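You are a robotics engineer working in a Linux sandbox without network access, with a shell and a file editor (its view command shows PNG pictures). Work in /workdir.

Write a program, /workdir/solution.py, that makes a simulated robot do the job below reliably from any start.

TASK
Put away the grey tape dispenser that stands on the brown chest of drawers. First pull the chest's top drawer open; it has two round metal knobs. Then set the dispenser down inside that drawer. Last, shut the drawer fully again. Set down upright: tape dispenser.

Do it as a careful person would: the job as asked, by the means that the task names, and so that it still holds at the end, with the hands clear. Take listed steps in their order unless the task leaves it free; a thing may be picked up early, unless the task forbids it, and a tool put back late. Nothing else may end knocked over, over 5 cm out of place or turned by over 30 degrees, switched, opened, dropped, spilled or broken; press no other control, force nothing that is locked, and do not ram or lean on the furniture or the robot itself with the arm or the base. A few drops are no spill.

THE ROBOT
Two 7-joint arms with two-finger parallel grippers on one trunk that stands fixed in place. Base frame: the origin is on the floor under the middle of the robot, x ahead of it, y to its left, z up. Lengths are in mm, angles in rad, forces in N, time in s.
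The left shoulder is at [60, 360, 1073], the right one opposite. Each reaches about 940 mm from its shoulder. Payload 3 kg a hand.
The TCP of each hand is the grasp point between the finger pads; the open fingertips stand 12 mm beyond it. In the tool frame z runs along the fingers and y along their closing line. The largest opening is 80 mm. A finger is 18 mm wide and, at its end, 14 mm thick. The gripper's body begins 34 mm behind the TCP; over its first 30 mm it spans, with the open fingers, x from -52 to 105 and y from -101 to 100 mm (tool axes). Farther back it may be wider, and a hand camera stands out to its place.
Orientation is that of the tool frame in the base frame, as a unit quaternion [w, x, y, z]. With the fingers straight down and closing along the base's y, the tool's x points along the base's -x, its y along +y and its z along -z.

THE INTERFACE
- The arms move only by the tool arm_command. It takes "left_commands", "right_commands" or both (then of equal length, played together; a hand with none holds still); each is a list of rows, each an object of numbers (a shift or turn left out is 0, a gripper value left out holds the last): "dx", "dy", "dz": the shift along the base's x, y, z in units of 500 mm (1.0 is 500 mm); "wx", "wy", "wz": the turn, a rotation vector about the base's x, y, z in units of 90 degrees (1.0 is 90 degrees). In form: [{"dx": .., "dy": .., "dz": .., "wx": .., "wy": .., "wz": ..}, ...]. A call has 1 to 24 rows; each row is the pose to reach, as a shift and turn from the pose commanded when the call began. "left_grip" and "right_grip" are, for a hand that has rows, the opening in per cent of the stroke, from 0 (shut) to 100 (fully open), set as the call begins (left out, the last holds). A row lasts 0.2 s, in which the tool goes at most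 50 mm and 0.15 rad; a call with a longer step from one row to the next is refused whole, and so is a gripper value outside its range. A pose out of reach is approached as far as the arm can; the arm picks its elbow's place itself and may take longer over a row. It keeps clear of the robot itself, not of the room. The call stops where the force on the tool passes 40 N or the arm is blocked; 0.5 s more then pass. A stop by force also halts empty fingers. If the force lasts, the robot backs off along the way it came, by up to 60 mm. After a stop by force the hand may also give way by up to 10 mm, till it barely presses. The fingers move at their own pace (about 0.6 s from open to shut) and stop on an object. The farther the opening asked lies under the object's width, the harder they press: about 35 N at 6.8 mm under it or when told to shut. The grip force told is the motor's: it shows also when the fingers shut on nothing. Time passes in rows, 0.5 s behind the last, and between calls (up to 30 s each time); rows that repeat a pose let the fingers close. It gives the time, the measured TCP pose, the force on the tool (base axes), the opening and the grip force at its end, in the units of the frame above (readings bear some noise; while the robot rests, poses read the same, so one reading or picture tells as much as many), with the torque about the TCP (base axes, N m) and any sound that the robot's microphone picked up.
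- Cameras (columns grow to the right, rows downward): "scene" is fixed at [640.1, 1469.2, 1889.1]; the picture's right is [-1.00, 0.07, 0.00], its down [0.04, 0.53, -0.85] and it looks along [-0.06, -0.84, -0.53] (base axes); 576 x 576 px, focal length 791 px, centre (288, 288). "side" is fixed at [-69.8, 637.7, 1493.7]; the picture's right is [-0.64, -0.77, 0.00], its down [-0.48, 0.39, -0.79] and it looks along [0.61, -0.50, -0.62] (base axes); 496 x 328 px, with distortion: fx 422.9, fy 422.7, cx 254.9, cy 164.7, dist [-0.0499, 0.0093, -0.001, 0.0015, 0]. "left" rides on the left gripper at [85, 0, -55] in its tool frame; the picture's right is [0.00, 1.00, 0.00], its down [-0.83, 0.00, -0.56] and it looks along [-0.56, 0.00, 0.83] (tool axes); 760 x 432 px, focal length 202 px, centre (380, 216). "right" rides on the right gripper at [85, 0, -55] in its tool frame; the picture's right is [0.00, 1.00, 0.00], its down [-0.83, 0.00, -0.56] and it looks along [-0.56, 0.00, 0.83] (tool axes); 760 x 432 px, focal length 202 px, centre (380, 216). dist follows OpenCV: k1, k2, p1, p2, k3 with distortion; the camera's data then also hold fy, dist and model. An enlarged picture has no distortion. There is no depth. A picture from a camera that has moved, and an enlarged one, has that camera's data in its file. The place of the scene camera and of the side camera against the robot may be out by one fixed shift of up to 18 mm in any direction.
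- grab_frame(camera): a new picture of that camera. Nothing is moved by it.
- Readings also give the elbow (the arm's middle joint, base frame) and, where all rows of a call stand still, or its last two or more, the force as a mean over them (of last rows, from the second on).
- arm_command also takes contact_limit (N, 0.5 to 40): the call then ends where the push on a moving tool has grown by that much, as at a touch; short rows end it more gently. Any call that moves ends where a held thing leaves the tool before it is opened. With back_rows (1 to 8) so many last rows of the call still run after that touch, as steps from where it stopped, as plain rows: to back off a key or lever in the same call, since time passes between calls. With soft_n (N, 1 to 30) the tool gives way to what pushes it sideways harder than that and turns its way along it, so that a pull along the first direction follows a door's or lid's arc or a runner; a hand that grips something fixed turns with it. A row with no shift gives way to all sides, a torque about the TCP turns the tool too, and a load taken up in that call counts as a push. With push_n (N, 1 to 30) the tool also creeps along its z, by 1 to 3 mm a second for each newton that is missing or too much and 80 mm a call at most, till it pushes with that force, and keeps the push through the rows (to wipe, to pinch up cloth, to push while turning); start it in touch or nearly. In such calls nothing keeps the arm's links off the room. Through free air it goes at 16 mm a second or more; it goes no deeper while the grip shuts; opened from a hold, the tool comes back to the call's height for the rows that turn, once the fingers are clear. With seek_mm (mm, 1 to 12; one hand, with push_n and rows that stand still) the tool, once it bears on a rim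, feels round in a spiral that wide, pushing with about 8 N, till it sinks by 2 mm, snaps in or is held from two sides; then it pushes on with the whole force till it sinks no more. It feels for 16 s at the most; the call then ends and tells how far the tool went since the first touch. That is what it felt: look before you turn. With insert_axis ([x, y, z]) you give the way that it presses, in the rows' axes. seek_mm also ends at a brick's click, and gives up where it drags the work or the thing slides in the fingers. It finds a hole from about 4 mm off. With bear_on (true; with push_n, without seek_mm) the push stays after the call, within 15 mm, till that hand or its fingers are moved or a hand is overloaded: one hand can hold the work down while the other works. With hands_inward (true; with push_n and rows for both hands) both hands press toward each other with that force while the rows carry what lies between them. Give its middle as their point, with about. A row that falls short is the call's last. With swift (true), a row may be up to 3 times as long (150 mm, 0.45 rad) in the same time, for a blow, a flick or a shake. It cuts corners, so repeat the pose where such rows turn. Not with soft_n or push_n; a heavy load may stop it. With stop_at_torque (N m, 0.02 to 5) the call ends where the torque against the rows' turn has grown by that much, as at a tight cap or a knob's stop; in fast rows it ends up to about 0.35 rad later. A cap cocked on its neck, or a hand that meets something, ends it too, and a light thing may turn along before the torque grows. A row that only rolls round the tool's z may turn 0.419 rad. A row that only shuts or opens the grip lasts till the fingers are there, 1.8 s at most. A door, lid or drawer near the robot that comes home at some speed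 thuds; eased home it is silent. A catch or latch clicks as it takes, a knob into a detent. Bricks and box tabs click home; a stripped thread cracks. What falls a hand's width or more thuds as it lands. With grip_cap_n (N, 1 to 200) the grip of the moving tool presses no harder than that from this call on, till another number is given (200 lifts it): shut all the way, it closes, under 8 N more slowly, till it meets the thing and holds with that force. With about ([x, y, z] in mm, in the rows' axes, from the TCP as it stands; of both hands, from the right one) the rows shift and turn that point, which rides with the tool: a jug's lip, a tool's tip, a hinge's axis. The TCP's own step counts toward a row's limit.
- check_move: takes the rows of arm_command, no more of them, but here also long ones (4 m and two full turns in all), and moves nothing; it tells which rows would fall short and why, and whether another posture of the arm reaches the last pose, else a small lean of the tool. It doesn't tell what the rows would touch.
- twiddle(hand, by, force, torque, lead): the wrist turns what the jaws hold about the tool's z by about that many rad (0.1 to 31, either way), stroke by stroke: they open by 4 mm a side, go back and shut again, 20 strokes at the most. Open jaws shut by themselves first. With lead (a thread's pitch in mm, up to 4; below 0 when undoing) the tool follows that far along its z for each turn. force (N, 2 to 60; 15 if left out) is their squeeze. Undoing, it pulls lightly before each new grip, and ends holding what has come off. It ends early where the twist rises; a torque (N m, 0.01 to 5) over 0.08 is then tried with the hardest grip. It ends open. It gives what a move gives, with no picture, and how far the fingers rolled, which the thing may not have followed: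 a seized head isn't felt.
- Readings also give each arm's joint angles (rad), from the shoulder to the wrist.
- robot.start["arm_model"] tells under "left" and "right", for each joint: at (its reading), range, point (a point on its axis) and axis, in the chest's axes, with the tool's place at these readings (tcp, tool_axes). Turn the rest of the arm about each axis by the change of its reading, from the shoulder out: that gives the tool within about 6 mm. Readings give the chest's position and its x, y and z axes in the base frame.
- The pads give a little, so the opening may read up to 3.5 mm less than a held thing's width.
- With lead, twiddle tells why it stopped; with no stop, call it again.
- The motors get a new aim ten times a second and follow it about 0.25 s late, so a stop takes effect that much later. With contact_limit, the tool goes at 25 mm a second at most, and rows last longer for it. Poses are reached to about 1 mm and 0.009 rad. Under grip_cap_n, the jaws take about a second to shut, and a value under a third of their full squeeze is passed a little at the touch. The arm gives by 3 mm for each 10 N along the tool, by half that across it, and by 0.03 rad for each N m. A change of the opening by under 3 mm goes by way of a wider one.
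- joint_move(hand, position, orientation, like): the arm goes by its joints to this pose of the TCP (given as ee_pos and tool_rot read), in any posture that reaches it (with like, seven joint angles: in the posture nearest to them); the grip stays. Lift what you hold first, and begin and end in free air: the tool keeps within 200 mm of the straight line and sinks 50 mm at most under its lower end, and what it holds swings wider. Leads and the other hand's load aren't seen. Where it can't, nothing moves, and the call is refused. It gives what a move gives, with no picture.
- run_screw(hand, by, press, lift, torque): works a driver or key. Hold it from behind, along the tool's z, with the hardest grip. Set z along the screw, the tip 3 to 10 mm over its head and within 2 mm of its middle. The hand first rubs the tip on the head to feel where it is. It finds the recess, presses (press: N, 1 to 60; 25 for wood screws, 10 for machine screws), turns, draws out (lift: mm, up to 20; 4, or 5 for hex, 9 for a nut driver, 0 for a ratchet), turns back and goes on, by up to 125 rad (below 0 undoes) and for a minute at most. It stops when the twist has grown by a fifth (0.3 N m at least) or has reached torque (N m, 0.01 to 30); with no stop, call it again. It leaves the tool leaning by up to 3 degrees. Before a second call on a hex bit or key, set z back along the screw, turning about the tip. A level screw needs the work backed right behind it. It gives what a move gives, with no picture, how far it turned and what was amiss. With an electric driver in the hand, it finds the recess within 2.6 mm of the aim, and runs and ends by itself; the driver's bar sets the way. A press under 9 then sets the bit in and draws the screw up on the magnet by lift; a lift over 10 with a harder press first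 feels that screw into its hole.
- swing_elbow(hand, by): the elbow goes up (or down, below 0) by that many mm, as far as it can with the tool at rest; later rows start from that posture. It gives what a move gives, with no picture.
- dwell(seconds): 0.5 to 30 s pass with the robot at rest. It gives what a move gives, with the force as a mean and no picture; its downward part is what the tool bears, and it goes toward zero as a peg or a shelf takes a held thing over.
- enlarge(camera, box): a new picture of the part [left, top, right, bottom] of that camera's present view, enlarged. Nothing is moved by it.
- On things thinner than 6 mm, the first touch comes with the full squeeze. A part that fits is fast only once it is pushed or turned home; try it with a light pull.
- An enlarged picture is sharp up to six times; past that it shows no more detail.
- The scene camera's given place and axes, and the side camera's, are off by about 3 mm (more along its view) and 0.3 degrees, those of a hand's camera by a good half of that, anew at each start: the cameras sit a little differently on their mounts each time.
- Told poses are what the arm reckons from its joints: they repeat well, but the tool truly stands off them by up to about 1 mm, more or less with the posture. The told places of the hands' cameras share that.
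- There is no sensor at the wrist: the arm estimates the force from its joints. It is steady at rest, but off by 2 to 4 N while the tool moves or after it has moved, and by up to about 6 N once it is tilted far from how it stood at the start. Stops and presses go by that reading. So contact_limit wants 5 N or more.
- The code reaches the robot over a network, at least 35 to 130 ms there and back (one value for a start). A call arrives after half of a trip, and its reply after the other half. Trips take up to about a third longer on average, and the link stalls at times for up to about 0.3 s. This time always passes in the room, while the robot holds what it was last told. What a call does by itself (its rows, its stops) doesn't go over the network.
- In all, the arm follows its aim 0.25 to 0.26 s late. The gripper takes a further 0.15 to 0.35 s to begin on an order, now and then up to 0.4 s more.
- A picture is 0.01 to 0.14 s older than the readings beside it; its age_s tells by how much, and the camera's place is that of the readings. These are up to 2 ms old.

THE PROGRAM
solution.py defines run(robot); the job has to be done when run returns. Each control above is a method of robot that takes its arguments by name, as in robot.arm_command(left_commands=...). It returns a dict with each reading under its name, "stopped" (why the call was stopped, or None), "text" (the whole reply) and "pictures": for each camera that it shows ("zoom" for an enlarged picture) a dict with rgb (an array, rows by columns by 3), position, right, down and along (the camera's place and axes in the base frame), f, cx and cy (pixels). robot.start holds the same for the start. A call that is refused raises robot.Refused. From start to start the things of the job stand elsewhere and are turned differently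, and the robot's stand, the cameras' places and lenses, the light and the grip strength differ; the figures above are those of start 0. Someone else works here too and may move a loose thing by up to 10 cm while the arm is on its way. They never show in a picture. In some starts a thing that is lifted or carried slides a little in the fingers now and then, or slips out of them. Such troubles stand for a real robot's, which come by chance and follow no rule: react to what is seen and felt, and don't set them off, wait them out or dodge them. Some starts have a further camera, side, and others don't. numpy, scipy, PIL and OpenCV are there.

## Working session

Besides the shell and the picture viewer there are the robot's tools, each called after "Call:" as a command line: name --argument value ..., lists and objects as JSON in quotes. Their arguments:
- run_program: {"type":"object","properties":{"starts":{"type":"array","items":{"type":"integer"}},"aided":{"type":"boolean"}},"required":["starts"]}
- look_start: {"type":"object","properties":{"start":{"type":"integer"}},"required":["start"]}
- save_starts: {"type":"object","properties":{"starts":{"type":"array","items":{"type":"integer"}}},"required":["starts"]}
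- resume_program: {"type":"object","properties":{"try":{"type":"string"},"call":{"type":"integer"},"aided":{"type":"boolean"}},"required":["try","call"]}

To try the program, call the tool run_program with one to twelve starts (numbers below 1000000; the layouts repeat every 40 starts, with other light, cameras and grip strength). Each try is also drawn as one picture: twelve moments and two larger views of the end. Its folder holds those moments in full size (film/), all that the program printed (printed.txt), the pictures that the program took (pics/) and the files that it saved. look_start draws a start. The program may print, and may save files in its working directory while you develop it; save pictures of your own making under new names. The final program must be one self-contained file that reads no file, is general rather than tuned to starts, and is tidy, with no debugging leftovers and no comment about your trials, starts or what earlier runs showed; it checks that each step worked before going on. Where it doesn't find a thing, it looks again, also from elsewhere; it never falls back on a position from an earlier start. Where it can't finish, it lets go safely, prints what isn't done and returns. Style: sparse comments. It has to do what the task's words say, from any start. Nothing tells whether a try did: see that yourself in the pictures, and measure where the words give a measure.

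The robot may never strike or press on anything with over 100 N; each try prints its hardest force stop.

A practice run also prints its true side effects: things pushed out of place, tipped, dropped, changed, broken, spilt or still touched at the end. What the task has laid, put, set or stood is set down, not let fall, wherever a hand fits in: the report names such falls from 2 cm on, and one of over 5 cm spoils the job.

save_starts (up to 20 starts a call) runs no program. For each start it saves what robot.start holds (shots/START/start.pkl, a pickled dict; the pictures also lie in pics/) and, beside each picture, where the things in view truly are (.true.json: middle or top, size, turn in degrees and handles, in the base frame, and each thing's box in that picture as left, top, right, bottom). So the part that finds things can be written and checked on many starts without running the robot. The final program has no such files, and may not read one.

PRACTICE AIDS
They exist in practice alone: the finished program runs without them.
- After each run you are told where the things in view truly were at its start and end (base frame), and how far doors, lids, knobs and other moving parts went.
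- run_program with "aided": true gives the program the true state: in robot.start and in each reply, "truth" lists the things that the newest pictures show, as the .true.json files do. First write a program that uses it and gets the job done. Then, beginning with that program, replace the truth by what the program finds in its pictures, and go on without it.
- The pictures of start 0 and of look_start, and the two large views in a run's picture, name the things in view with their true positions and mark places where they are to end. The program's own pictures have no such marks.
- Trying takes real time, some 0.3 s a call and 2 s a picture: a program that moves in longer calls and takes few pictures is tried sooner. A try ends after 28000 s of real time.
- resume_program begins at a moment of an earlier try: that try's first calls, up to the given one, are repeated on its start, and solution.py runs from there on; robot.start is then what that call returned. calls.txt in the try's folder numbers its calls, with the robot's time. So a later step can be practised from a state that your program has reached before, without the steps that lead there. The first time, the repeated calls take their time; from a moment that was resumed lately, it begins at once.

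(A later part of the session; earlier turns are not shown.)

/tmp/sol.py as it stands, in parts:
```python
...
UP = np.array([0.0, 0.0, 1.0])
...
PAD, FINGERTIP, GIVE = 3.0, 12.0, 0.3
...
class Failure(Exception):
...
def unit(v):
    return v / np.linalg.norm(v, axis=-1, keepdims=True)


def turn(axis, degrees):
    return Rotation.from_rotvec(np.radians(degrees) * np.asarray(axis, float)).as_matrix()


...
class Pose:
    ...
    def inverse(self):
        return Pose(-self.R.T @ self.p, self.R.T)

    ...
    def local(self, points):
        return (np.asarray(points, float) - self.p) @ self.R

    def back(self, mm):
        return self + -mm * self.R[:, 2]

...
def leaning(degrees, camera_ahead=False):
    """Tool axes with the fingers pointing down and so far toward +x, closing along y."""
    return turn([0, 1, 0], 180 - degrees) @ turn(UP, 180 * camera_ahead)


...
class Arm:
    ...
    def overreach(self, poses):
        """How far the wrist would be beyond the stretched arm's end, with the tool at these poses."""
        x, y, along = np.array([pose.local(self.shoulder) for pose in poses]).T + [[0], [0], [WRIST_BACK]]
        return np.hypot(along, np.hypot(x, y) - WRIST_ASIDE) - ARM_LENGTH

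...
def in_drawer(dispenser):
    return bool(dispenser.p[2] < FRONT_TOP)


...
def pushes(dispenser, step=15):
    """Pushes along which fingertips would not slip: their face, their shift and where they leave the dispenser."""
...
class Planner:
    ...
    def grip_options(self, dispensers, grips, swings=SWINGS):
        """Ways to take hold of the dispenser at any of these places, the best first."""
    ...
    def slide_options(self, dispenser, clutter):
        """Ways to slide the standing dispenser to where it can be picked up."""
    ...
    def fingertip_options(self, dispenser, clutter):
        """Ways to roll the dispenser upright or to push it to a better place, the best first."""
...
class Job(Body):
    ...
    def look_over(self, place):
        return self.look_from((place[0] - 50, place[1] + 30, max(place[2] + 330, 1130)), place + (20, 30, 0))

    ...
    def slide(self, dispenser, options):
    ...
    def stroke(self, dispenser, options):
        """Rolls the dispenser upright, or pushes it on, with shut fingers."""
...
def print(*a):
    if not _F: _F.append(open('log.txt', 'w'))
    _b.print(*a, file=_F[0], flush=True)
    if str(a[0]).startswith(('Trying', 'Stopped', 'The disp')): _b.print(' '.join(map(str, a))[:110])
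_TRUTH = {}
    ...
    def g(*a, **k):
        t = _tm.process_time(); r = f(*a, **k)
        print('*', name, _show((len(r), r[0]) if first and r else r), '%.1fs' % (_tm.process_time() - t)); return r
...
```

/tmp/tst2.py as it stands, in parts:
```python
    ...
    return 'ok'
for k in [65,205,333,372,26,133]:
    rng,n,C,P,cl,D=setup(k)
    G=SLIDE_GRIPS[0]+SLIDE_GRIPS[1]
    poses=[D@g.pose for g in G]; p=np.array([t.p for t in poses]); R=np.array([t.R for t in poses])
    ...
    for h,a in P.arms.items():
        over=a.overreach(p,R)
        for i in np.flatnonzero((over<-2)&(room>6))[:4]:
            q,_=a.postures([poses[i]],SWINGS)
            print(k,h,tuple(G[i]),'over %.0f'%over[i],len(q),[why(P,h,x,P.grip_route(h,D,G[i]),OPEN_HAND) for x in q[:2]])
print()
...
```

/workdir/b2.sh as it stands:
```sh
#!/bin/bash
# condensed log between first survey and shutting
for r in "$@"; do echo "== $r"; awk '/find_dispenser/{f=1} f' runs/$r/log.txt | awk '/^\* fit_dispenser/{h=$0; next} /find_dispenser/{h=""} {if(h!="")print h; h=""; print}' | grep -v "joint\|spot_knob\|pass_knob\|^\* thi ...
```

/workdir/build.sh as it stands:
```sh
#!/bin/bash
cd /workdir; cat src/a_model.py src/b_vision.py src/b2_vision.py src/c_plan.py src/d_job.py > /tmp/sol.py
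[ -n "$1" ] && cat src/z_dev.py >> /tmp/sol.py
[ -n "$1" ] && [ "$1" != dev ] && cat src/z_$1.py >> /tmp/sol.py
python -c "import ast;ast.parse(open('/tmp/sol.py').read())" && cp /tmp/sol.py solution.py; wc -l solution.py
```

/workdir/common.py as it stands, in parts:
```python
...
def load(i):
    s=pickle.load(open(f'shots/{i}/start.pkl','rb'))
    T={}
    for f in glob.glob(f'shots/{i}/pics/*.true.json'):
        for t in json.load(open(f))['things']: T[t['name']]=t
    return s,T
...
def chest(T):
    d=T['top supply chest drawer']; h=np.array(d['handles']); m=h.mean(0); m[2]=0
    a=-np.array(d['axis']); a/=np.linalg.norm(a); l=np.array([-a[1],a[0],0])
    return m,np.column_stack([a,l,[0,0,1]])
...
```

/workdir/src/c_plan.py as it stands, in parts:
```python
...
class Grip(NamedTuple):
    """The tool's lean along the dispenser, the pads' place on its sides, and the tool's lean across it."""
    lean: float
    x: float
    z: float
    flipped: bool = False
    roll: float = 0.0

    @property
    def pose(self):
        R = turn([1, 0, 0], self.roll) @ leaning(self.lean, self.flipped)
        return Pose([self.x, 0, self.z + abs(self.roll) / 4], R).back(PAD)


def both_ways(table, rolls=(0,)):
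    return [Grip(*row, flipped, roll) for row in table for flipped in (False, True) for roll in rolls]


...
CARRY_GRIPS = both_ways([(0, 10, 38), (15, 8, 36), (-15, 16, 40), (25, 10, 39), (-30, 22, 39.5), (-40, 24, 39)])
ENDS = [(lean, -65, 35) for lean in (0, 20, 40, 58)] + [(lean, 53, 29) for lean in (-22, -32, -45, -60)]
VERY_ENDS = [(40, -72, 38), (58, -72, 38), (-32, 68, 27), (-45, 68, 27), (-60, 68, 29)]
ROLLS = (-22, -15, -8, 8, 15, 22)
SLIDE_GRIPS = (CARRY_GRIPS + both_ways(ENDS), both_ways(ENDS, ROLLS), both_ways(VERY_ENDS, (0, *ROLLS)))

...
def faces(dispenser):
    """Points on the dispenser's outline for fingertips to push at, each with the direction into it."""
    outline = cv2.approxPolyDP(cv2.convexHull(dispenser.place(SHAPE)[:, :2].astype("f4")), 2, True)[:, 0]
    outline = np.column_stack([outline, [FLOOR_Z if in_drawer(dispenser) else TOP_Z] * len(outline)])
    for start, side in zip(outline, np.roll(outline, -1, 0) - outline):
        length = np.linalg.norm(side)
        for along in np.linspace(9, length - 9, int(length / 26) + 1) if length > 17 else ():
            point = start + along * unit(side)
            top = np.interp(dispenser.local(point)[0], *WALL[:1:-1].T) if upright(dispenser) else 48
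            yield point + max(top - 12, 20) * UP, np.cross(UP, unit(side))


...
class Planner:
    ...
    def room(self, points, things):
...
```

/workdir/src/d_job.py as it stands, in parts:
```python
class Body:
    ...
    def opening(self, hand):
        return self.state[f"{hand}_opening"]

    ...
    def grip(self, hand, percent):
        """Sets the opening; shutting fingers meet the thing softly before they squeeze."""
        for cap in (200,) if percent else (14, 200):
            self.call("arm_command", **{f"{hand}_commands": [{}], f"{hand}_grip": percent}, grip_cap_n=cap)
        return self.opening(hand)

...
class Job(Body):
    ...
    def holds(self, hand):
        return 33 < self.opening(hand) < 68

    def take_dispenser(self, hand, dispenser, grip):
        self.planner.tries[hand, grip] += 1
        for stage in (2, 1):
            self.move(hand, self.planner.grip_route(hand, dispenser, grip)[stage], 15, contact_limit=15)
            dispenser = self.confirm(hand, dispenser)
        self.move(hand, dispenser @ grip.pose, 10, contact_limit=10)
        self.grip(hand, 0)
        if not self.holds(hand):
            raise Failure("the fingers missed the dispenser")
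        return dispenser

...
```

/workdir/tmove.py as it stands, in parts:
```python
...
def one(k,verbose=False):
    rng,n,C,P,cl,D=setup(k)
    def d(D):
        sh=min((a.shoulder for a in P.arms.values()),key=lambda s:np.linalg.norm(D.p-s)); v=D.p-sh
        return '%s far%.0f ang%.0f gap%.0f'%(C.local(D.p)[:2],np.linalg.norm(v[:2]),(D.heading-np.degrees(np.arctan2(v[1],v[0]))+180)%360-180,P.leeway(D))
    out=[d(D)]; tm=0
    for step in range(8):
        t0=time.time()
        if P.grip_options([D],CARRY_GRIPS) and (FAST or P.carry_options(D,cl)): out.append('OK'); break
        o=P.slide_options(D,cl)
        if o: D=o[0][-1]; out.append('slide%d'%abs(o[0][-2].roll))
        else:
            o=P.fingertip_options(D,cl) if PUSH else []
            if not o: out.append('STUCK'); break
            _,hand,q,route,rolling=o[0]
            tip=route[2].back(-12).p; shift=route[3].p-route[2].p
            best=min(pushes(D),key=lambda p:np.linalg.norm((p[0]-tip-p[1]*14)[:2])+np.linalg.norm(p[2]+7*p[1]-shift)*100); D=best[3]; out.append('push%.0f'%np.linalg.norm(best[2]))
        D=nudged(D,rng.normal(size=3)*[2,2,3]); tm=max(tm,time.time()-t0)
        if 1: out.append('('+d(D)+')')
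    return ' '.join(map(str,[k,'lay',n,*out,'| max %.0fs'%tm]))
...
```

View /workdir/pics/zooms.png

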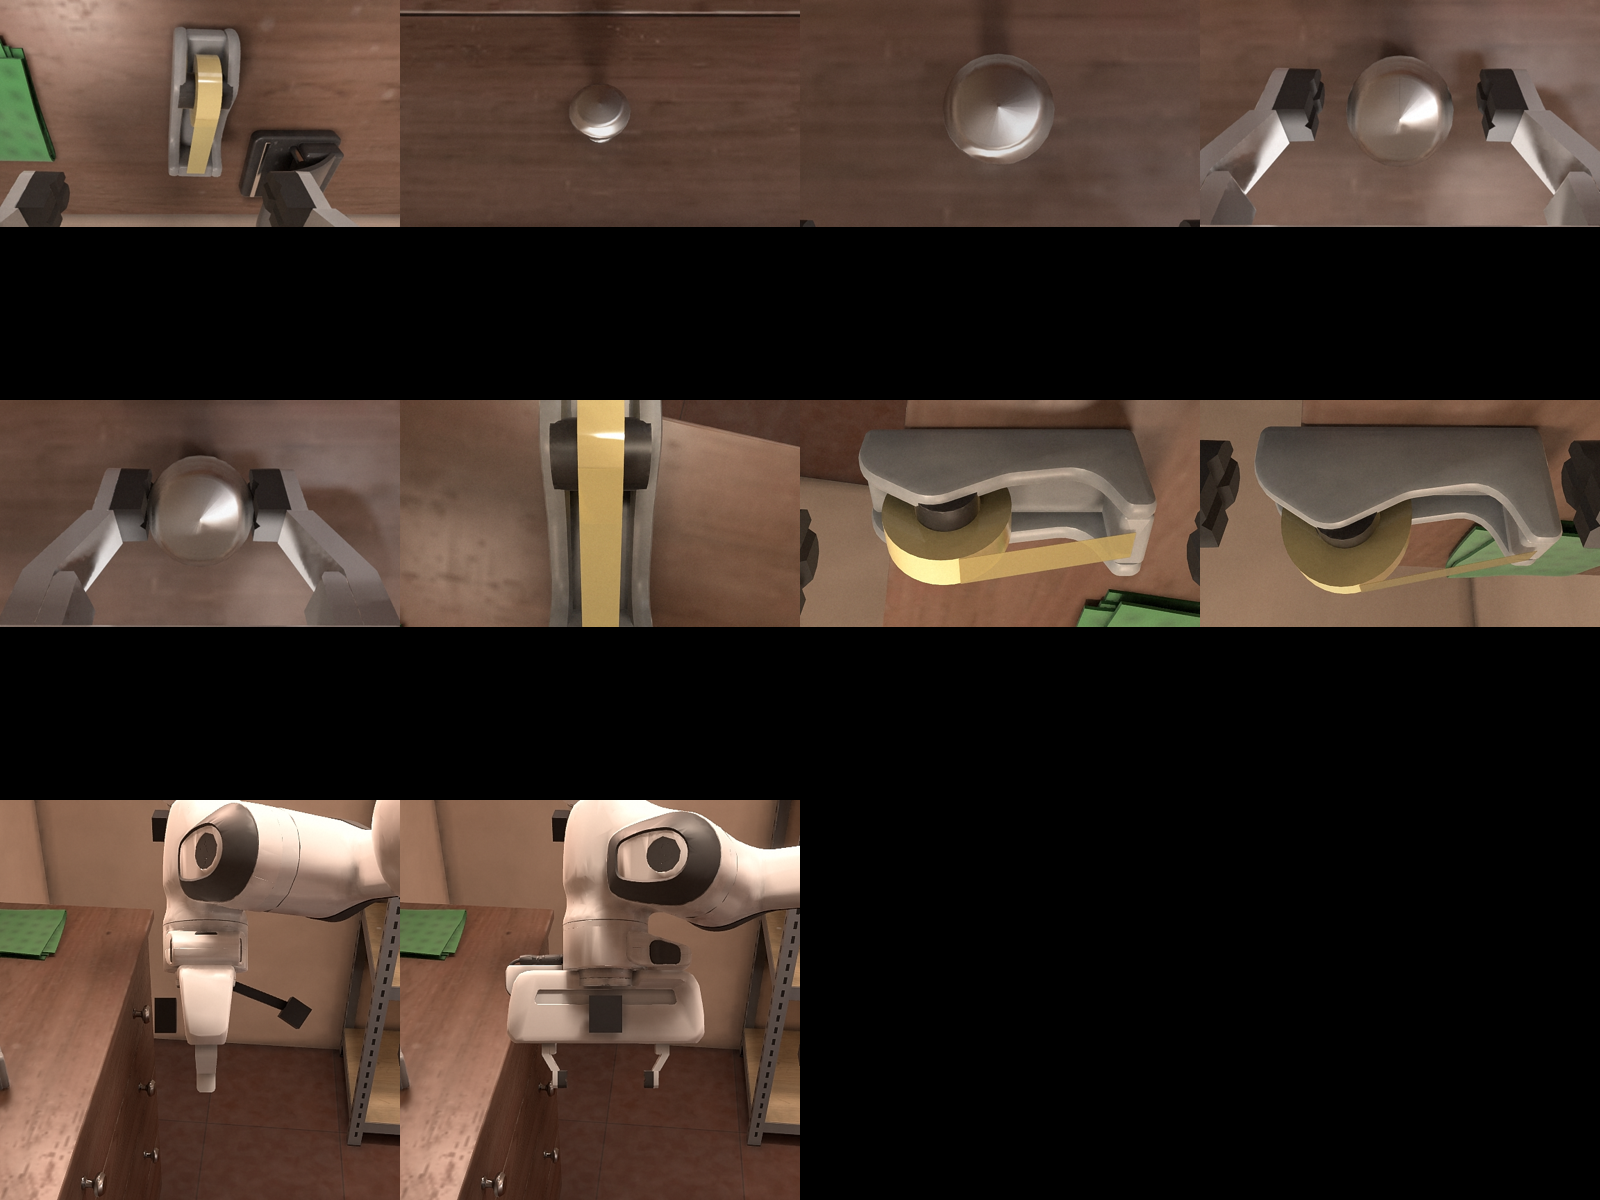

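```bash
cd /workdir && cp -r src /tmp/src_v7b && python - <<'EOF'
s=open('src/c_plan.py').read()
s=s.replace('''    """The tool's lean along the dispenser, the pads' place on its sides, and the tool's lean across it."""
    lean: float
    x: float
    z: float
    flipped: bool = False
    roll: float = 0.0

    @property
    def pose(self):
        R = turn([1, 0, 0], self.roll) @ leaning(self.lean, self.flipped)
        return Pose([self.x, 0, self.z + abs(self.roll) / 4], R).back(PAD)


def both_ways(table, rolls=(0,)):
    return [Grip(*row, flipped, roll) for row in table for flipped in (False, True) for roll in rolls]
''','''    """The tool's leans and the pads' place: on the dispenser's sides or, from one side, round its cutter's tower."""
    flipped: bool
    roll: float
    lean: float
    x: float
    z: float
    side: int = 0

    @property
    def pose(self):
        R = turn(UP, -90 * self.side) @ turn([1, 0, 0], self.roll) @ leaning(self.lean, self.flipped)
        return Pose([self.x, 22 * self.side, self.z + abs(self.roll) / 4], R).back(PAD)


def both_ways(table, rolls=(0,)):
    return [Grip(flipped, roll, *row) for row in table for flipped in (False, True) for roll in rolls]
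''')
s=s.replace('''SLIDE_GRIPS = (CARRY_GRIPS + both_ways(ENDS), both_ways(ENDS, ROLLS), both_ways(VERY_ENDS, (0, *ROLLS)))''','''TOWER = [(lean, -65, 50, side) for lean in (15, 30, 45, 58) for side in (-1, 1)]
SLIDE_GRIPS = (CARRY_GRIPS + both_ways(ENDS), both_ways(ENDS, ROLLS), both_ways(VERY_ENDS, (0, *ROLLS)),
               both_ways(TOWER, (-12, 0, 12)))''')
open('src/c_plan.py','w').write(s)
s=open('tmove.py').read()
s=s.replace("out.append('slide%d'%abs(o[0][-2].roll))","out.append('%s%d'%('TOWER' if o[0][-2].side else 'slide',abs(o[0][-2].roll)))")
open('tmove.py','w').write(s)
EOF
KS="[26,41,53,66,106,138,143,147,173,201,218,275,306,409,413,441,461]"
time OMP_NUM_THREADS=1 timeout 560 python tmove.py - "$KS" | cut -c1-330
```

```text
26 lay 26 [110. -49.] far946 ang113 gap70 STUCK | max 0s
41 lay 1 [193. -98.] far954 ang92 gap15 STUCK | max 0s
53 lay 13 [213. -58.] far999 ang174 gap71 STUCK | max 0s
66 lay 26 [  62. -155.] far955 ang112 gap19 STUCK | max 0s
106 lay 26 [  71. -118.] far944 ang112 gap30 STUCK | max 0s
138 lay 18 [199. -72.] far926 ang69 gap47 TOWER0 ([128.  -1.] far832 ang27 gap48) OK | max 1s
143 lay 23 [188. 181.] far445 ang-121 gap10 TOWER12 ([126. 128.] far459 ang-76 gap28) OK | max 1s
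147 lay 27 [258.  92.] far916 ang83 gap16 TOWER0 ([ 97. 124.] far811 ang128 gap38) OK | max 1s
173 lay 13 [220. -27.] far979 ang-146 gap100 STUCK | max 0s
201 lay 1 [203. -78.] far953 ang102 gap32 STUCK | max 0s
218 lay 18 [213. -50.] far930 ang73 gap37 TOWER0 ([ 94. -37.] far816 ang40 gap14) OK | max 1s
275 lay 35 [165. -89.] far902 ang-102 gap31 TOWER0 ([167.  76.] far797 ang-27 gap129) OK | max 1s
306 lay 26 [  98. -101.] far960 ang111 gap43 STUCK | max 0s
409 lay 9 [171. 191.] far760 ang-17 gap19 STUCK | max 0s
413 lay 13 [215. -37.] far985 ang-153 gap85 STUCK | max 0s
441 lay 1 [220.  19.] far916 ang144 gap16 TOWER0 ([121.  42.] far828 ang133 gap67) OK | max 1s
461 lay 21 [160. 159.] far490 ang47 gap8 TOWER0 ([135.  60.] far570 ang52 gap55) OK | max 1s
real	0m6.506s
user	0m11.509s
sys	0m0.202s
```

```bash
cd /workdir && python - <<'EOF'
s=open('src/d_job.py').read()
s=s.replace('''        if not self.holds(hand):
            raise Failure("the fingers missed the dispenser")''','''        if not (self.opening(hand) > 8 if grip.side else self.holds(hand)):
            raise Failure("the fingers missed the dispenser")''')
open('src/d_job.py','w').write(s)
EOF
./build.sh res
```

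```text
1462 solution.py
```

Call:
resume_program --try "033_start81" --call 86 --aided true

```text
start 81: the program ran to its end; ended at 317 s after 78 calls; force stops 0; side effects: none; picture: runs/036_start81/film.png
truly, at the start (base frame, mm): top supply chest drawer middle [888.0, -32.0, 749.0], slid to 0.0 (shut 0.0, open 343.0); tape dispenser middle [887.0, -59.0, 916.0], turned 120.0 degrees; mug middle [730.0, 114.0, 927.0], turned -115.0 degrees; hole punch lever middle [944.0, 144.0, 938.0], turned to -0.0 degrees (shut 0.0, open 16.0); hole punch middle [937.0, 152.0, 899.0], turned 45.0 degrees
truly, at the end (base frame, mm): top supply chest drawer middle [888.0, -32.0, 749.0], slid to 0.0 (shut 0.0, open 343.0); tape dispenser middle [860.0, 35.0, 751.0], turned 150.0 degrees; mug middle [730.0, 114.0, 927.0], turned -115.0 degrees; pencil middle [782.0, -60.0, 726.0], turned -47.0 degrees; pencil middle [770.0, -69.0, 719.0], turned -48.0 degrees; pencil middle [783.0, -60.0, 719.0], turned -47.0 degrees; hole punch lever middle [944.0, 144.0, 938.0], turned to -0.0 degrees (shut 0.0, open 16.0); hole punch middle [937.0, 152.0, 899.0], turned 45.0 degrees
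truly, parts that move: top supply chest drawer slides from 0 (shut) to 343 (open) mm: 0 at the start, 0 to 300.6 on the way, 0 at the end; hole punch lever turns from 0 (shut) to 16 (open) degrees: -0 at the start, -0 to -0 on the way, -0 at the end; second supply chest drawer slides from 0 (shut) to 343 (open) mm: 0 at the start, 0 to 0 on the way, 0 at the end
The disp OK
```

```bash
cd /workdir && ./b2.sh 036_start81 | head -64; python -c "
import pickle
from PIL import Image
L=pickle.load(open('runs/036_start81/log.pkl','rb'))['log']
W=Image.new('RGB',(1520,864))
for i,k in enumerate((3,4,5,7)): W.paste(Image.fromarray(L[k]['picture']['rgb']),(i%2*760,i//2*432))
W.save('pics/views.png')"
```

```text
== 036_start81
* find_dispenser (<[883.6  24.1 880. ] 117.0>, 0.82) 1.1s
  180.8 view#2 right ([883.0, 23.0, 916.0], 118.0, 0, [880.0, 952.0])
* find_dispenser (<[883.3  24.2 880. ] 117.1>, 0.82) 1.7s
* carry_options () 0.0s
* slide_options (12, (10.44, right, Grip(flipped=False, roll=0, lean=30, x=-65, z=50, side=1), <[794.3 -21.4 880. ] 152.1>)) 0.9s
  185.6 view#3 right ([883.0, 23.0, 916.0], 118.0, 0, [880.0, 952.0])
* fit_dispenser (<[883.5  24.2 880. ] 117.7>, 0.88) 0.0s
  190.3 arm_c r [872.3 -54.7 976.9] F [-0.2  1.3  2. ] op 80.0 ff 0.0 T0  {'contact_limit': 15}  
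  190.3 view#4 right ([883.0, 23.0, 916.0], 118.0, 0, [880.0, 952.0])
* fit_dispenser (<[883.2  23.9 880. ] 117.4>, 0.83) 0.1s
  193.2 arm_c r [892.5 -44.4 935.1] F [-0.7  0.5  6.3] op 80.0 ff 0.0 T0  {'contact_limit': 10}  
  193.9 arm_c r [892.5 -44.3 935.4] F [-2.2 -1.   9.7] op 80.0 ff 0.1 T0  {'contact_limit': 10}  
  197.5 arm_c r [893.7 -46.2 930.7] F [ 1.  -3.5  2.4] op 16.6 ff 11.9 T0  {'right_grip': 0}  
  198.8 arm_c r [893.3 -46.2 930.7] F [ 2.  -3.9  2.5] op 16.6 ff 25.0 T0  {'right_grip': 0}  
  203.7 arm_c r [857.2 -64.3 930.3] F [2.9 2.3 0. ] op 16.8 ff 24.8 T0    
  206.4 arm_c r [841.3 -72.6 930.4] F [3.  1.9 0.9] op 16.8 ff 25.2 T0    
  208.2 arm_c r [841.9 -74.5 932.3] F [ 2.3 -0.4  2.8] op 79.4 ff 0.2 T0  {'right_grip': 100}  
  209.7 arm_c r [840.7 -73.2 976. ] F [-0.9  0.1 -0.4] op 80.0 ff 0.0 T0    
  211.5 arm_c r [ 792.9  -90.3 1060.3] F [0.3 1.  0.1] op 80.0 ff 0.0 T0    
  213.1 view#5 right ([795.0, -16.0, 916.0], 149.0, 0, [880.0, 952.0])
  215.8 view#6 right ([795.0, -16.0, 916.0], 149.0, 0, [880.0, 952.0])
* find_dispenser (<[794.  -15.5 880. ] 149.4>, 0.79) 1.1s
  218.6 view#7 right ([795.0, -16.0, 916.0], 149.0, 0, [880.0, 952.0])
* find_dispenser (<[794.5 -15.3 880. ] 149.3>, 0.78) 1.6s
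* carry_options (8, (3.81, left, Grip(flipped=True, roll=0, lean=-15, x=16, z=40, side=0), <[ 645.5 -175.6  715. ] 150.1>, 45)) 4.6s
  233.8 view#8 left ([795.0, -16.0, 916.0], 149.0, 0, [880.0, 952.0])
* fit_dispenser (<[792.8 -14.8 880. ] 148.9>, 0.81) 0.0s
  239.2 arm_c l [768.4  -0.6 976.5] F [-2.   0.6 -0.1] op 80.0 ff 0.1 T0  {'contact_limit': 15}  
  239.2 view#9 left ([795.0, -16.0, 916.0], 149.0, 0, [880.0, 952.0])
* fit_dispenser (<[792.8 -14.7 880. ] 148.6>, 0.78) 0.1s
  242.4 arm_c l [778.3  -6.1 922.6] F [-1.8  1.  -0.2] op 80.0 ff 0.1 T0  {'contact_limit': 10}  
  244.4 arm_c l [778.5  -5.5 922.6] F [-1.   0.9 -0.2] op 58.0 ff 12.2 T0  {'left_grip': 0}  
  245.7 arm_c l [778.5  -5.5 922.6] F [-2.3  0.6 -0.8] op 58.0 ff 24.9 T0  {'left_grip': 0}  
  247.1 arm_c l [778.4  -5.7 967.9] F [-1.7  0.9 -5.4] op 58.0 ff 25.5 T0    
  251.7 arm_c l [ 631.4 -167.4  967.9] F [-0.6 -0.2 -7.1] op 58.0 ff 24.7 T0    
  255.6 arm_c l [ 631.  -167.6  777.9] F [-0.9  0.3 -8.2] op 58.0 ff 25.1 T0    
  259.0 arm_c l [ 630.6 -167.   757.6] F [-1.1  0.2 -6.2] op 58.0 ff 25.0 T0  {'contact_limit': 12} stopped in row 14 (left
  260.2 arm_c l [ 630.7 -167.1  757.8] F [-1.5  0.2  0.3] op 80.0 ff 0.0 T0  {'left_grip': 100}  
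  261.7 arm_c l [ 630.4 -166.9  802.3] F [ 0.2  0.6 -0.7] op 80.0 ff 0.0 T0    
  265.1 arm_c l [ 630.8 -167.1 1060.1] F [-1.3  1.5  0.4] op 80.0 ff 0.1 T0    
  265.1 view#10 left ([648.0, -177.0, 751.0], 150.0, 0, [715.0, 787.0])
* fit_dispenser (<[ 644.5 -175.   715. ] 150.4>, 0.81) 0.0s
  278.1 arm_c r [ 483.5 -217.1 1059.4] F [ 1.6  2.1 -0.2] op 80.0 ff 0.1 T0    
  278.1 view#11 right ([648.0, -177.0, 751.0], 150.0, 0, [715.0, 787.0])
  281.4 arm_c r [ 433.9 -265.8  909.8] F [ 0.   2.7 -0.1] op 80.0 ff 0.0 T0    
  281.4 view#12 right ([648.0, -177.0, 751.0], 150.0, 0, [715.0, 787.0])
  284.1 arm_c r [ 434.  -263.9  795.6] F [2.  1.3 1. ] op 80.0 ff 0.0 T0    
  284.1 view#13 right ([648.0, -177.0, 751.0], 150.0, 0, [715.0, 787.0])
  287.2 arm_c r [ 415.2 -222.2  766.9] F [ 0.4  3.4 -0.9] op 80.0 ff 0.1 T0  {'contact_limit': 12}  
  290.1 arm_c r [ 414.9 -221.7  768.8] F [-1.1  4.2  6.2] op 33.8 ff 12.6 T0  {'right_grip': 0}  
  291.4 arm_c r [ 414.9 -221.7  768.8] F [-1.2  4.4  6.1] op 33.8 ff 24.9 T0  {'right_grip': 0}  
  294.1 arm_c r [ 480.3 -156.7  768.7] F [-11.2  -5.9  -1. ] op 33.8 ff 24.5 T0    
  297.1 arm_c r [552.2 -84.9 768.6] F [-10.2  -6.9   0.9] op 33.8 ff 24.3 T0    
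  299.9 arm_c r [622.  -15.5 768.7] F [-8.8 -7.2 -0.1] op 33.8 ff 24.8 T0    
  300.6 arm_c r [623.4 -14.  768.8] F [-8.7 -7.3 -0.3] op 33.8 ff 25.2 T0    
  301.4 arm_c r [623.9 -13.5 768.8] F [-9.6 -6.6 -2.6] op 33.8 ff 24.3 T0    
  302.1 arm_c r [625.4 -12.3 768.5] F [-8.7 -5.3  0. ] op 33.8 ff 25.4 T0    
  302.9 arm_c r [626.3 -11.2 768.5] F [-8.7 -6.4 -0.4] op 33.8 ff 25.0 T0    
  303.7 arm_c r [626.9 -10.2 768.6] F [-8.8 -6.6 -2.1] op 33.8 ff 24.3 T0    
  304.4 arm_c r [628.   -9.5 768.5] F [-9.9 -7.1  0.6] op 33.8 ff 25.1 T0    
     TEXT ['heard: click']
  305.2 arm_c r [628.   -9.5 768.5] F [-12.8  -9.2  -0.6] op 33.8 ff 24.8 T0    
  305.9 arm_c r [628.   -9.5 768.5] F [-18.5 -12.3   1.2] op 33.8 ff 24.8 T0    
```

View /workdir/pics/views.png

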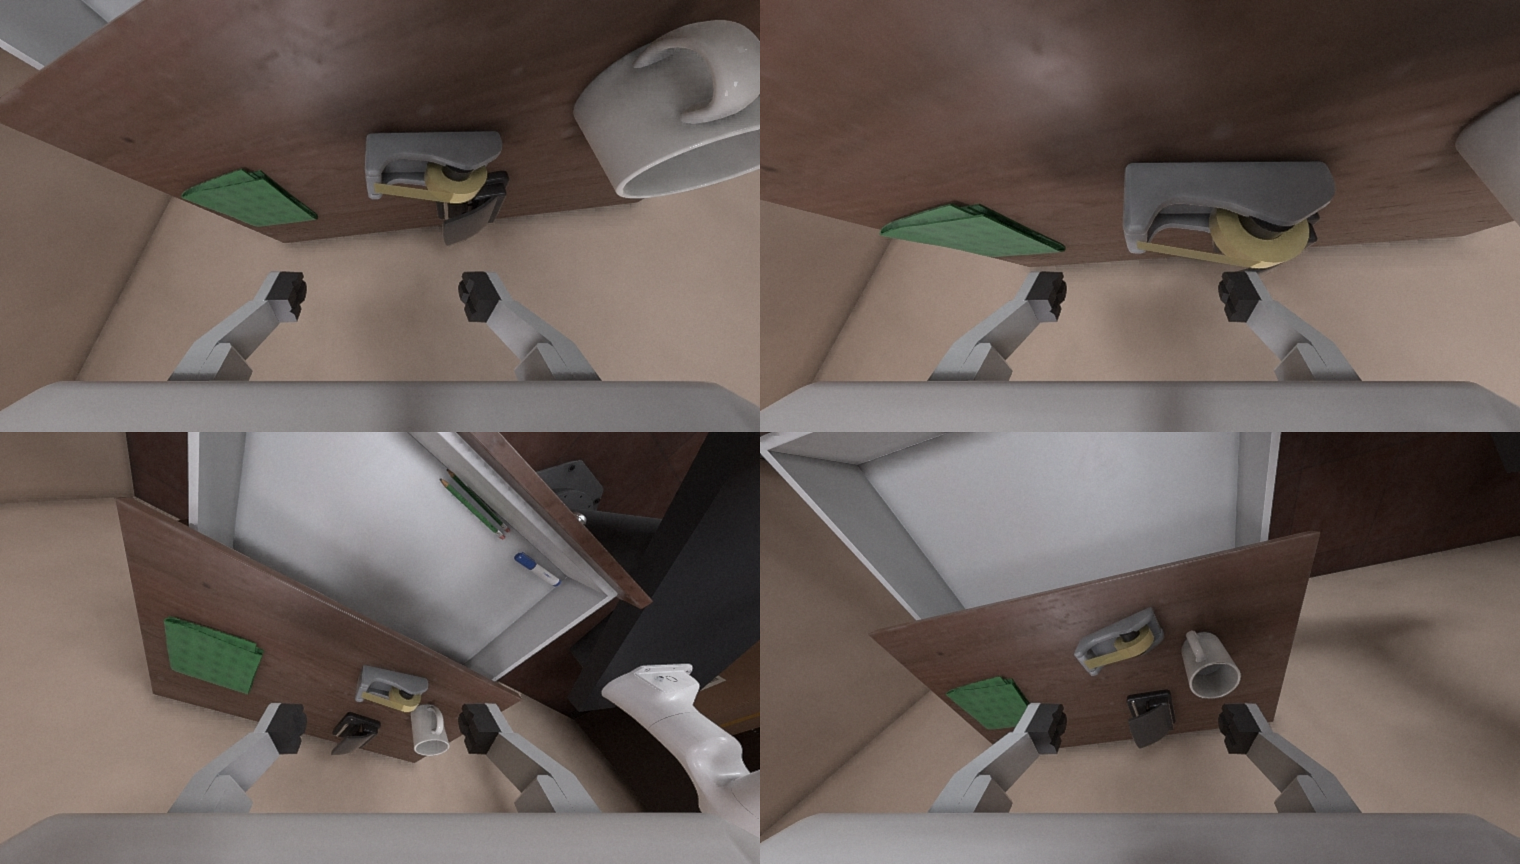

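```bash
cd /workdir && python - <<'EOF'
s=open('src/c_plan.py').read()
s=s.replace('''TOWER = [(lean, -65, 50, side) for lean in (15, 30, 45, 58) for side in (-1, 1)]
SLIDE_GRIPS = (CARRY_GRIPS + both_ways(ENDS), both_ways(ENDS, ROLLS), both_ways(VERY_ENDS, (0, *ROLLS)),
               both_ways(TOWER, (-12, 0, 12)))''','''TOWER_GRIPS = [grip for side in (-1, 1) for grip in
               both_ways([(lean, -65, 53, side) for lean in (15, 30, 45, 58, 70)], (0, 11 * side, 22 * side))]
SLIDE_GRIPS = (CARRY_GRIPS + both_ways(ENDS), both_ways(ENDS, ROLLS), TOWER_GRIPS, both_ways(VERY_ENDS, (0, *ROLLS)))''')
s=s.replace("22 * self.side, self.z","24 * self.side, self.z")
open('src/c_plan.py','w').write(s)
s=open('/tmp/tst2.py').read()
s=s[:s.index('print()')].replace('[65,205,333,372,26,133]','eval(sys.argv[1])').replace('SLIDE_GRIPS[0]+SLIDE_GRIPS[1]','sum(SLIDE_GRIPS,[])').replace('a.overreach(p,R)','a.overreach(poses)').replace("np.flatnonzero((over<-2)&(room>6))[:4]","np.argsort(np.maximum(over+5,6-room))[:3]").replace("'over %.0f'%over[i]","'over %.0f room %.0f'%(over[i],room[i])").replace("            q,_=a.postures","            if over[i]>25: continue\n            q,_=a.postures")
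open('/tmp/tst3.py','w').write(s)
EOF
KS="[26,41,53,66,106,138,143,147,173,201,218,275,306,409,413,441,461]"
time OMP_NUM_THREADS=1 timeout 560 python tmove.py - "$KS" | cut -c1-330; OMP_NUM_THREADS=1 python /tmp/tst3.py "[26,41,53,66,106,173,201,306,409,413]"
```

```text
26 lay 26 [110. -49.] far946 ang113 gap70 STUCK | max 0s
41 lay 1 [193. -98.] far954 ang92 gap15 STUCK | max 0s
53 lay 13 [213. -58.] far999 ang174 gap71 STUCK | max 0s
66 lay 26 [  62. -155.] far955 ang112 gap19 STUCK | max 0s
106 lay 26 [  71. -118.] far944 ang112 gap30 STUCK | max 0s
138 lay 18 [199. -72.] far926 ang69 gap47 TOWER0 ([128.  -1.] far832 ang27 gap48) OK | max 1s
143 lay 23 [188. 181.] far445 ang-121 gap10 STUCK | max 0s
147 lay 27 [258.  92.] far916 ang83 gap16 TOWER0 ([ 97. 124.] far811 ang128 gap38) OK | max 1s
173 lay 13 [220. -27.] far979 ang-146 gap100 STUCK | max 0s
201 lay 1 [203. -78.] far953 ang102 gap32 STUCK | max 0s
218 lay 18 [213. -50.] far930 ang73 gap37 TOWER0 ([ 94. -37.] far816 ang40 gap14) OK | max 1s
275 lay 35 [165. -89.] far902 ang-102 gap31 TOWER0 ([167.  76.] far797 ang-27 gap129) OK | max 1s
306 lay 26 [  98. -101.] far960 ang111 gap43 STUCK | max 0s
409 lay 9 [171. 191.] far760 ang-17 gap19 STUCK | max 0s
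413 lay 13 [215. -37.] far985 ang-153 gap85 STUCK | max 0s
441 lay 1 [220.  19.] far916 ang144 gap16 TOWER0 ([121.  42.] far828 ang133 gap67) OK | max 1s
461 lay 21 [160. 159.] far490 ang47 gap8 TOWER0 ([135.  60.] far570 ang52 gap55) OK | max 1s
26 left (False, -8, -45, 68, 27, 0) over -10 room 13 4 ['leg0 0.1 room-12 slack0.02 err0.000 q[0.0, 1.4, 0.9, 0.7, -0.8, 0.5, -3.5]', 'leg0 0.1 room-10 slack0.03 err0.000 q[0.0, 1.4, 0.8, 0.8, -0.8, 0.4, -3.5]']
26 left (False, -15, -45, 68, 27, 0) over -14 room 9 6 ['leg0 0.1 room-6 slack0.06 err0.000 q[0.1, 1.3, 0.7, 0.8, -0.8, 0.4, -3.5]', 'leg0 0.1 room-1 slack0.01 err0.000 q[0.1, 1.3, 0.5, 0.8, -0.5, 0.3, -3.6]']
26 left (False, 0, -45, 68, 27, 0) over -5 room 17 0 []
26 right (True, 0, 70, -65, 53, 1) over 18 room 19 0 []
26 right (False, 0, 70, -65, 53, 1) over 18 room 7 0 []
26 right (False, 11, 70, -65, 53, 1) over 20 room 7 0 []
41 right (True, 11, 58, -65, 53, 1) over -2 room 34 0 []
41 right (True, 0, 58, -65, 53, 1) over -2 room 34 0 []
41 right (True, 22, 58, -65, 53, 1) over -2 room 30 0 []
53 left (False, 22, -60, 68, 29, 0) over 19 room 7 0 []
53 left (False, 15, -60, 68, 29, 0) over 23 room 8 0 []
53 left (False, 22, -45, 68, 27, 0) over 24 room 5 0 []
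53 right (False, 22, -60, 68, 29, 0) over -2 room 7 0 []
53 right (False, 15, -60, 68, 29, 0) over -2 room 8 0 []
53 right (False, 8, -60, 68, 29, 0) over -2 room 7 0 []
106 right (True, 0, 70, -65, 53, 1) over 13 room 41 0 []
106 right (False, 0, 70, -65, 53, 1) over 13 room 43 0 []
106 right (True, 11, 70, -65, 53, 1) over 14 room 37 0 []
173 left (False, 22, -60, 68, 29, 0) over -8 room 7 5 ['leg0 0.1 room-22 slack0.01 err0.000 q[0.6, 1.3, -0.5, 0.7, -0.6, 0.2, -1.4]', 'leg0 0.1 room-23 slack0.02 err0.000 q[0.6, 1.4, -0.6, 0.7, -0.5, 0.2, -1.5]']
173 left (False, 15, -60, 68, 29, 0) over -6 room 8 1 ['leg0 0.1 room-28 slack0.01 err0.000 q[0.7, 1.5, -0.9, 0.7, 0.1, 0.3, -1.8]']
173 left (False, 22, -45, 68, 27, 0) over -4 room 5 0 []
173 right (False, 15, -60, 68, 29, 0) over -7 room 8 0 []
173 right (False, -8, -60, 68, 29, 0) over -6 room 7 0 []
173 right (False, 8, -60, 68, 29, 0) over -7 room 7 0 []
201 left (False, -22, -60, 68, 29, 0) over 14 room -4 0 []
201 left (False, -15, -60, 68, 29, 0) over 18 room -11 0 []
201 left (True, -22, -45, 68, 27, 0) over 19 room -3 0 []
201 right (True, 22, 70, -65, 53, 1) over 8 room 15 0 []
201 right (True, 11, 70, -65, 53, 1) over 9 room 19 0 []
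201 right (True, 0, 70, -65, 53, 1) over 10 room 19 0 []
409 left (True, 22, 58, -65, 53, 1) over -51 room 1 16 ['leg0 0.1 room1 slack0.35 err0.000 q[-0.5, 1.0, 0.7, 1.2, 0.4, 1.4, 0.7]', 'leg0 0.1 room1 slack0.36 err0.000 q[-0.6, 1.2, 1.0, 1.2, 0.1, 1.4, 0.8]']
409 left (False, 22, 30, -65, 53, 1) over -117 room 1 18 ['leg0 0.1 room1 slack0.60 err0.000 q[-0.8, 1.0, 1.1, 1.6, -0.3, 0.9, -2.0]', 'leg0 0.1 room1 slack0.44 err0.000 q[-0.8, 1.2, 1.3, 1.6, -0.6, 1.0, -1.9]']
409 left (True, 22, 30, -65, 53, 1) over -117 room 1 15 ['leg0 0.1 room1 slack0.46 err0.000 q[-0.8, 1.2, 1.3, 1.6, -0.6, 0.9, 1.3]', 'leg0 0.1 room1 slack0.64 err0.000 q[-0.7, 0.9, 1.0, 1.6, -0.1, 0.9, 1.0]']
409 right (True, 22, 0, -65, 35, 0) over -16 room -6 17 ['leg0 0.1 room-6 slack0.12 err0.000 q[0.4, 1.1, 0.4, 0.9, -0.3, 0.8, -1.8]', 'leg0 0.1 room-6 slack0.10 err0.000 q[0.3, 1.2, 0.7, 0.9, -0.6, 0.9, -1.7]']
409 right (False, 15, 0, -65, 35, 0) over 5 room -9 0 []
409 right (False, 22, 0, -65, 35, 0) over -16 room -10 15 ['leg0 0.1 room-10 slack0.11 err0.000 q[0.4, 1.1, 0.4, 0.9, -0.3, 0.8, 1.3]', 'leg0 0.1 room-10 slack0.11 err0.000 q[0.4, 1.1, 0.5, 0.9, -0.4, 0.9, 1.4]']
413 left (False, 15, -60, 68, 29, 0) over -7 room 8 0 []
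413 left (False, 22, -60, 68, 29, 0) over -8 room 7 0 []
413 left (False, 8, -60, 68, 29, 0) over -5 room 7 0 []
413 right (False, -15, -60, 68, 29, 0) over -6 room 8 0 []
413 right (False, -8, -60, 68, 29, 0) over -6 room 7 0 []
413 right (False, -22, -60, 68, 29, 0) over -6 room 7 0 []
real	0m7.178s
user	0m12.917s
sys	0m0.210s
```

```bash
cd /workdir && python - <<'EOF'
s=open('src/c_plan.py').read()
s=s.replace("            yield point + max(top - 12, 20) * UP, np.cross(UP, unit(side))","            yield point + (max(top - 12, 20) if in_drawer(dispenser) else 24) * UP, np.cross(UP, unit(side))")
open('src/c_plan.py','w').write(s)
EOF
KS=$(grep -E "slide|STUCK" /tmp/mv.txt | cut -d' ' -f1 | paste -sd,); time OMP_NUM_THREADS=1 timeout 570 python tmove.py P "[$KS]" > /tmp/mv2.txt; wc -l /tmp/mv2.txt; grep -E "STUCK|push|(slide|TOWER).*(slide|TOWER)" /tmp/mv2.txt | cut -c1-300
```

```text
140 /tmp/mv2.txt
26 lay 26 [110. -49.] far946 ang113 gap70 push75 ([102. -93.] far959 ang141 gap34) slide22 ([97. 47.] far882 ang-149 gap21) OK | max 4s
41 lay 1 [193. -98.] far954 ang92 gap15 STUCK | max 0s
53 lay 13 [213. -58.] far999 ang174 gap71 STUCK | max 0s
66 lay 26 [  62. -155.] far955 ang112 gap19 push45 ([  57. -187.] far968 ang125 gap22) push15 ([  53. -197.] far971 ang132 gap12) STUCK | max 2s
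106 lay 26 [  71. -118.] far944 ang112 gap30 push60 ([  60. -151.] far951 ang135 gap13) slide15 ([ 82. -10.] far905 ang130 gap32) OK | max 2s
143 lay 23 [188. 181.] far445 ang-121 gap10 push30 ([185. 170.] far452 ang-133 gap17) slide0 ([173.  73.] far529 ang-133 gap30) OK | max 4s
173 lay 13 [220. -27.] far979 ang-146 gap100 push30 ([236. -19.] far978 ang-161 gap96) slide0 ([107.  37.] far864 ang-168 gap27) OK | max 4s
201 lay 1 [203. -78.] far953 ang102 gap32 STUCK | max 0s
212 lay 12 [138.  23.] far920 ang-120 gap58 slide0 ([146. 124.] far832 ang-126 gap54) slide0 ([ 86. 189.] far748 ang-156 gap12) slide0 ([104. 108.] far828 ang-118 gap24) OK | max 1s
266 lay 26 [102. -37.] far934 ang130 gap53 slide22 ([103. -36.] far935 ang163 gap30) slide0 ([123.  85.] far857 ang-118 gap43) OK | max 2s
306 lay 26 [  98. -101.] far960 ang111 gap43 push75 ([  86. -152.] far974 ang138 gap25) push15 ([  86. -161.] far979 ang143 gap21) push15 ([  91. -171.] far988 ang146 gap14) STUCK | max 3s
346 lay 26 [ 99. -19.] far924 ang104 gap56 slide15 ([ 99. -23.] far926 ang140 gap40) slide0 ([143.  -3.] far945 ang-144 gap65) slide0 ([114.  73.] far865 ang-108 gap34) OK | max 1s
409 lay 9 [171. 191.] far760 ang-17 gap19 STUCK | max 0s
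413 lay 13 [215. -37.] far985 ang-153 gap85 push30 ([226. -34.] far987 ang-165 gap82) push15 ([231. -32.] far987 ang-173 gap81) STUCK | max 4s
real	1m42.339s
user	3m21.427s
sys	0m0.489s
```

```bash
cd /workdir && cat > src/z_tier.py <<'EOF'


# ---- practice harness: tries the rarely used slides and pushes first
_adv = Job.advance
_RNG = np.random.default_rng(int(_tm.time() * 1000) % 100000)
_TODO = ['tower', 'ends', 'push']
_ALL = SLIDE_GRIPS
def _a2(self, D, clutter):
    global SLIDE_GRIPS
    if not _TODO or in_drawer(D): return _adv(self, D, clutter)
    what = _TODO.pop(0); P = self.planner; o = []
    if what == 'push':
        aw = P.awkwardness; P.awkwardness = lambda d: 99 if d is D else aw(d)
        o = P.fingertip_options(D, clutter); del P.awkwardness
        if not o: return False
        route = o[0][3]; tip = route[2].back(-12).p; shift = route[3].p - route[2].p
        best = min(pushes(D), key=lambda p: np.linalg.norm((p[0] - tip - p[1] * 14)[:2]) + np.linalg.norm(p[2] + 7 * p[1] - shift) * 100)
        goal = best[3]; name = 'push%.0f lean%.0f' % (np.linalg.norm(best[2]), np.degrees(np.arccos(-route[2].R[2, 2])))
        self.stroke(D, o[:1])
    else:
        grips = [g for g in _ALL[2 if what == 'tower' else 3] if abs(g.lean) > 30]
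        for k in _RNG.permutation(len(grips)):
            if P.grip_options([D], [grips[k]]):
                SLIDE_GRIPS = ([grips[k]],); aw = P.awkwardness; P.awkwardness = lambda d: 30
                o = P.slide_options(D, lambda g: 0 * clutter(g) - 4 * min(np.linalg.norm(g.p - D.p), 100) / 100); SLIDE_GRIPS = _ALL; del P.awkwardness
                if o: break
        if not o: return False
        goal = o[0][-1]; name = '%s %s' % (what, tuple(o[0][-2]))
        self.slide(D, o[:1])
    self.look_over(P.chest.local(goal.p)); t = _TRUTH['tape dispenser']
    e = goal.inverse() @ Pose([*t['centre'][:2], 880], turn(UP, t['yaw'])); m = D.inverse() @ goal
    print('Trying', name, 'move', np.round(m.p[:2]), round(m.heading), 'err', np.round(e.p[:2]), round(e.heading), 'tilt', t['tilt'])
    return False
Job.advance = _a2
EOF
./build.sh tier
```

```text
1484 solution.py
```

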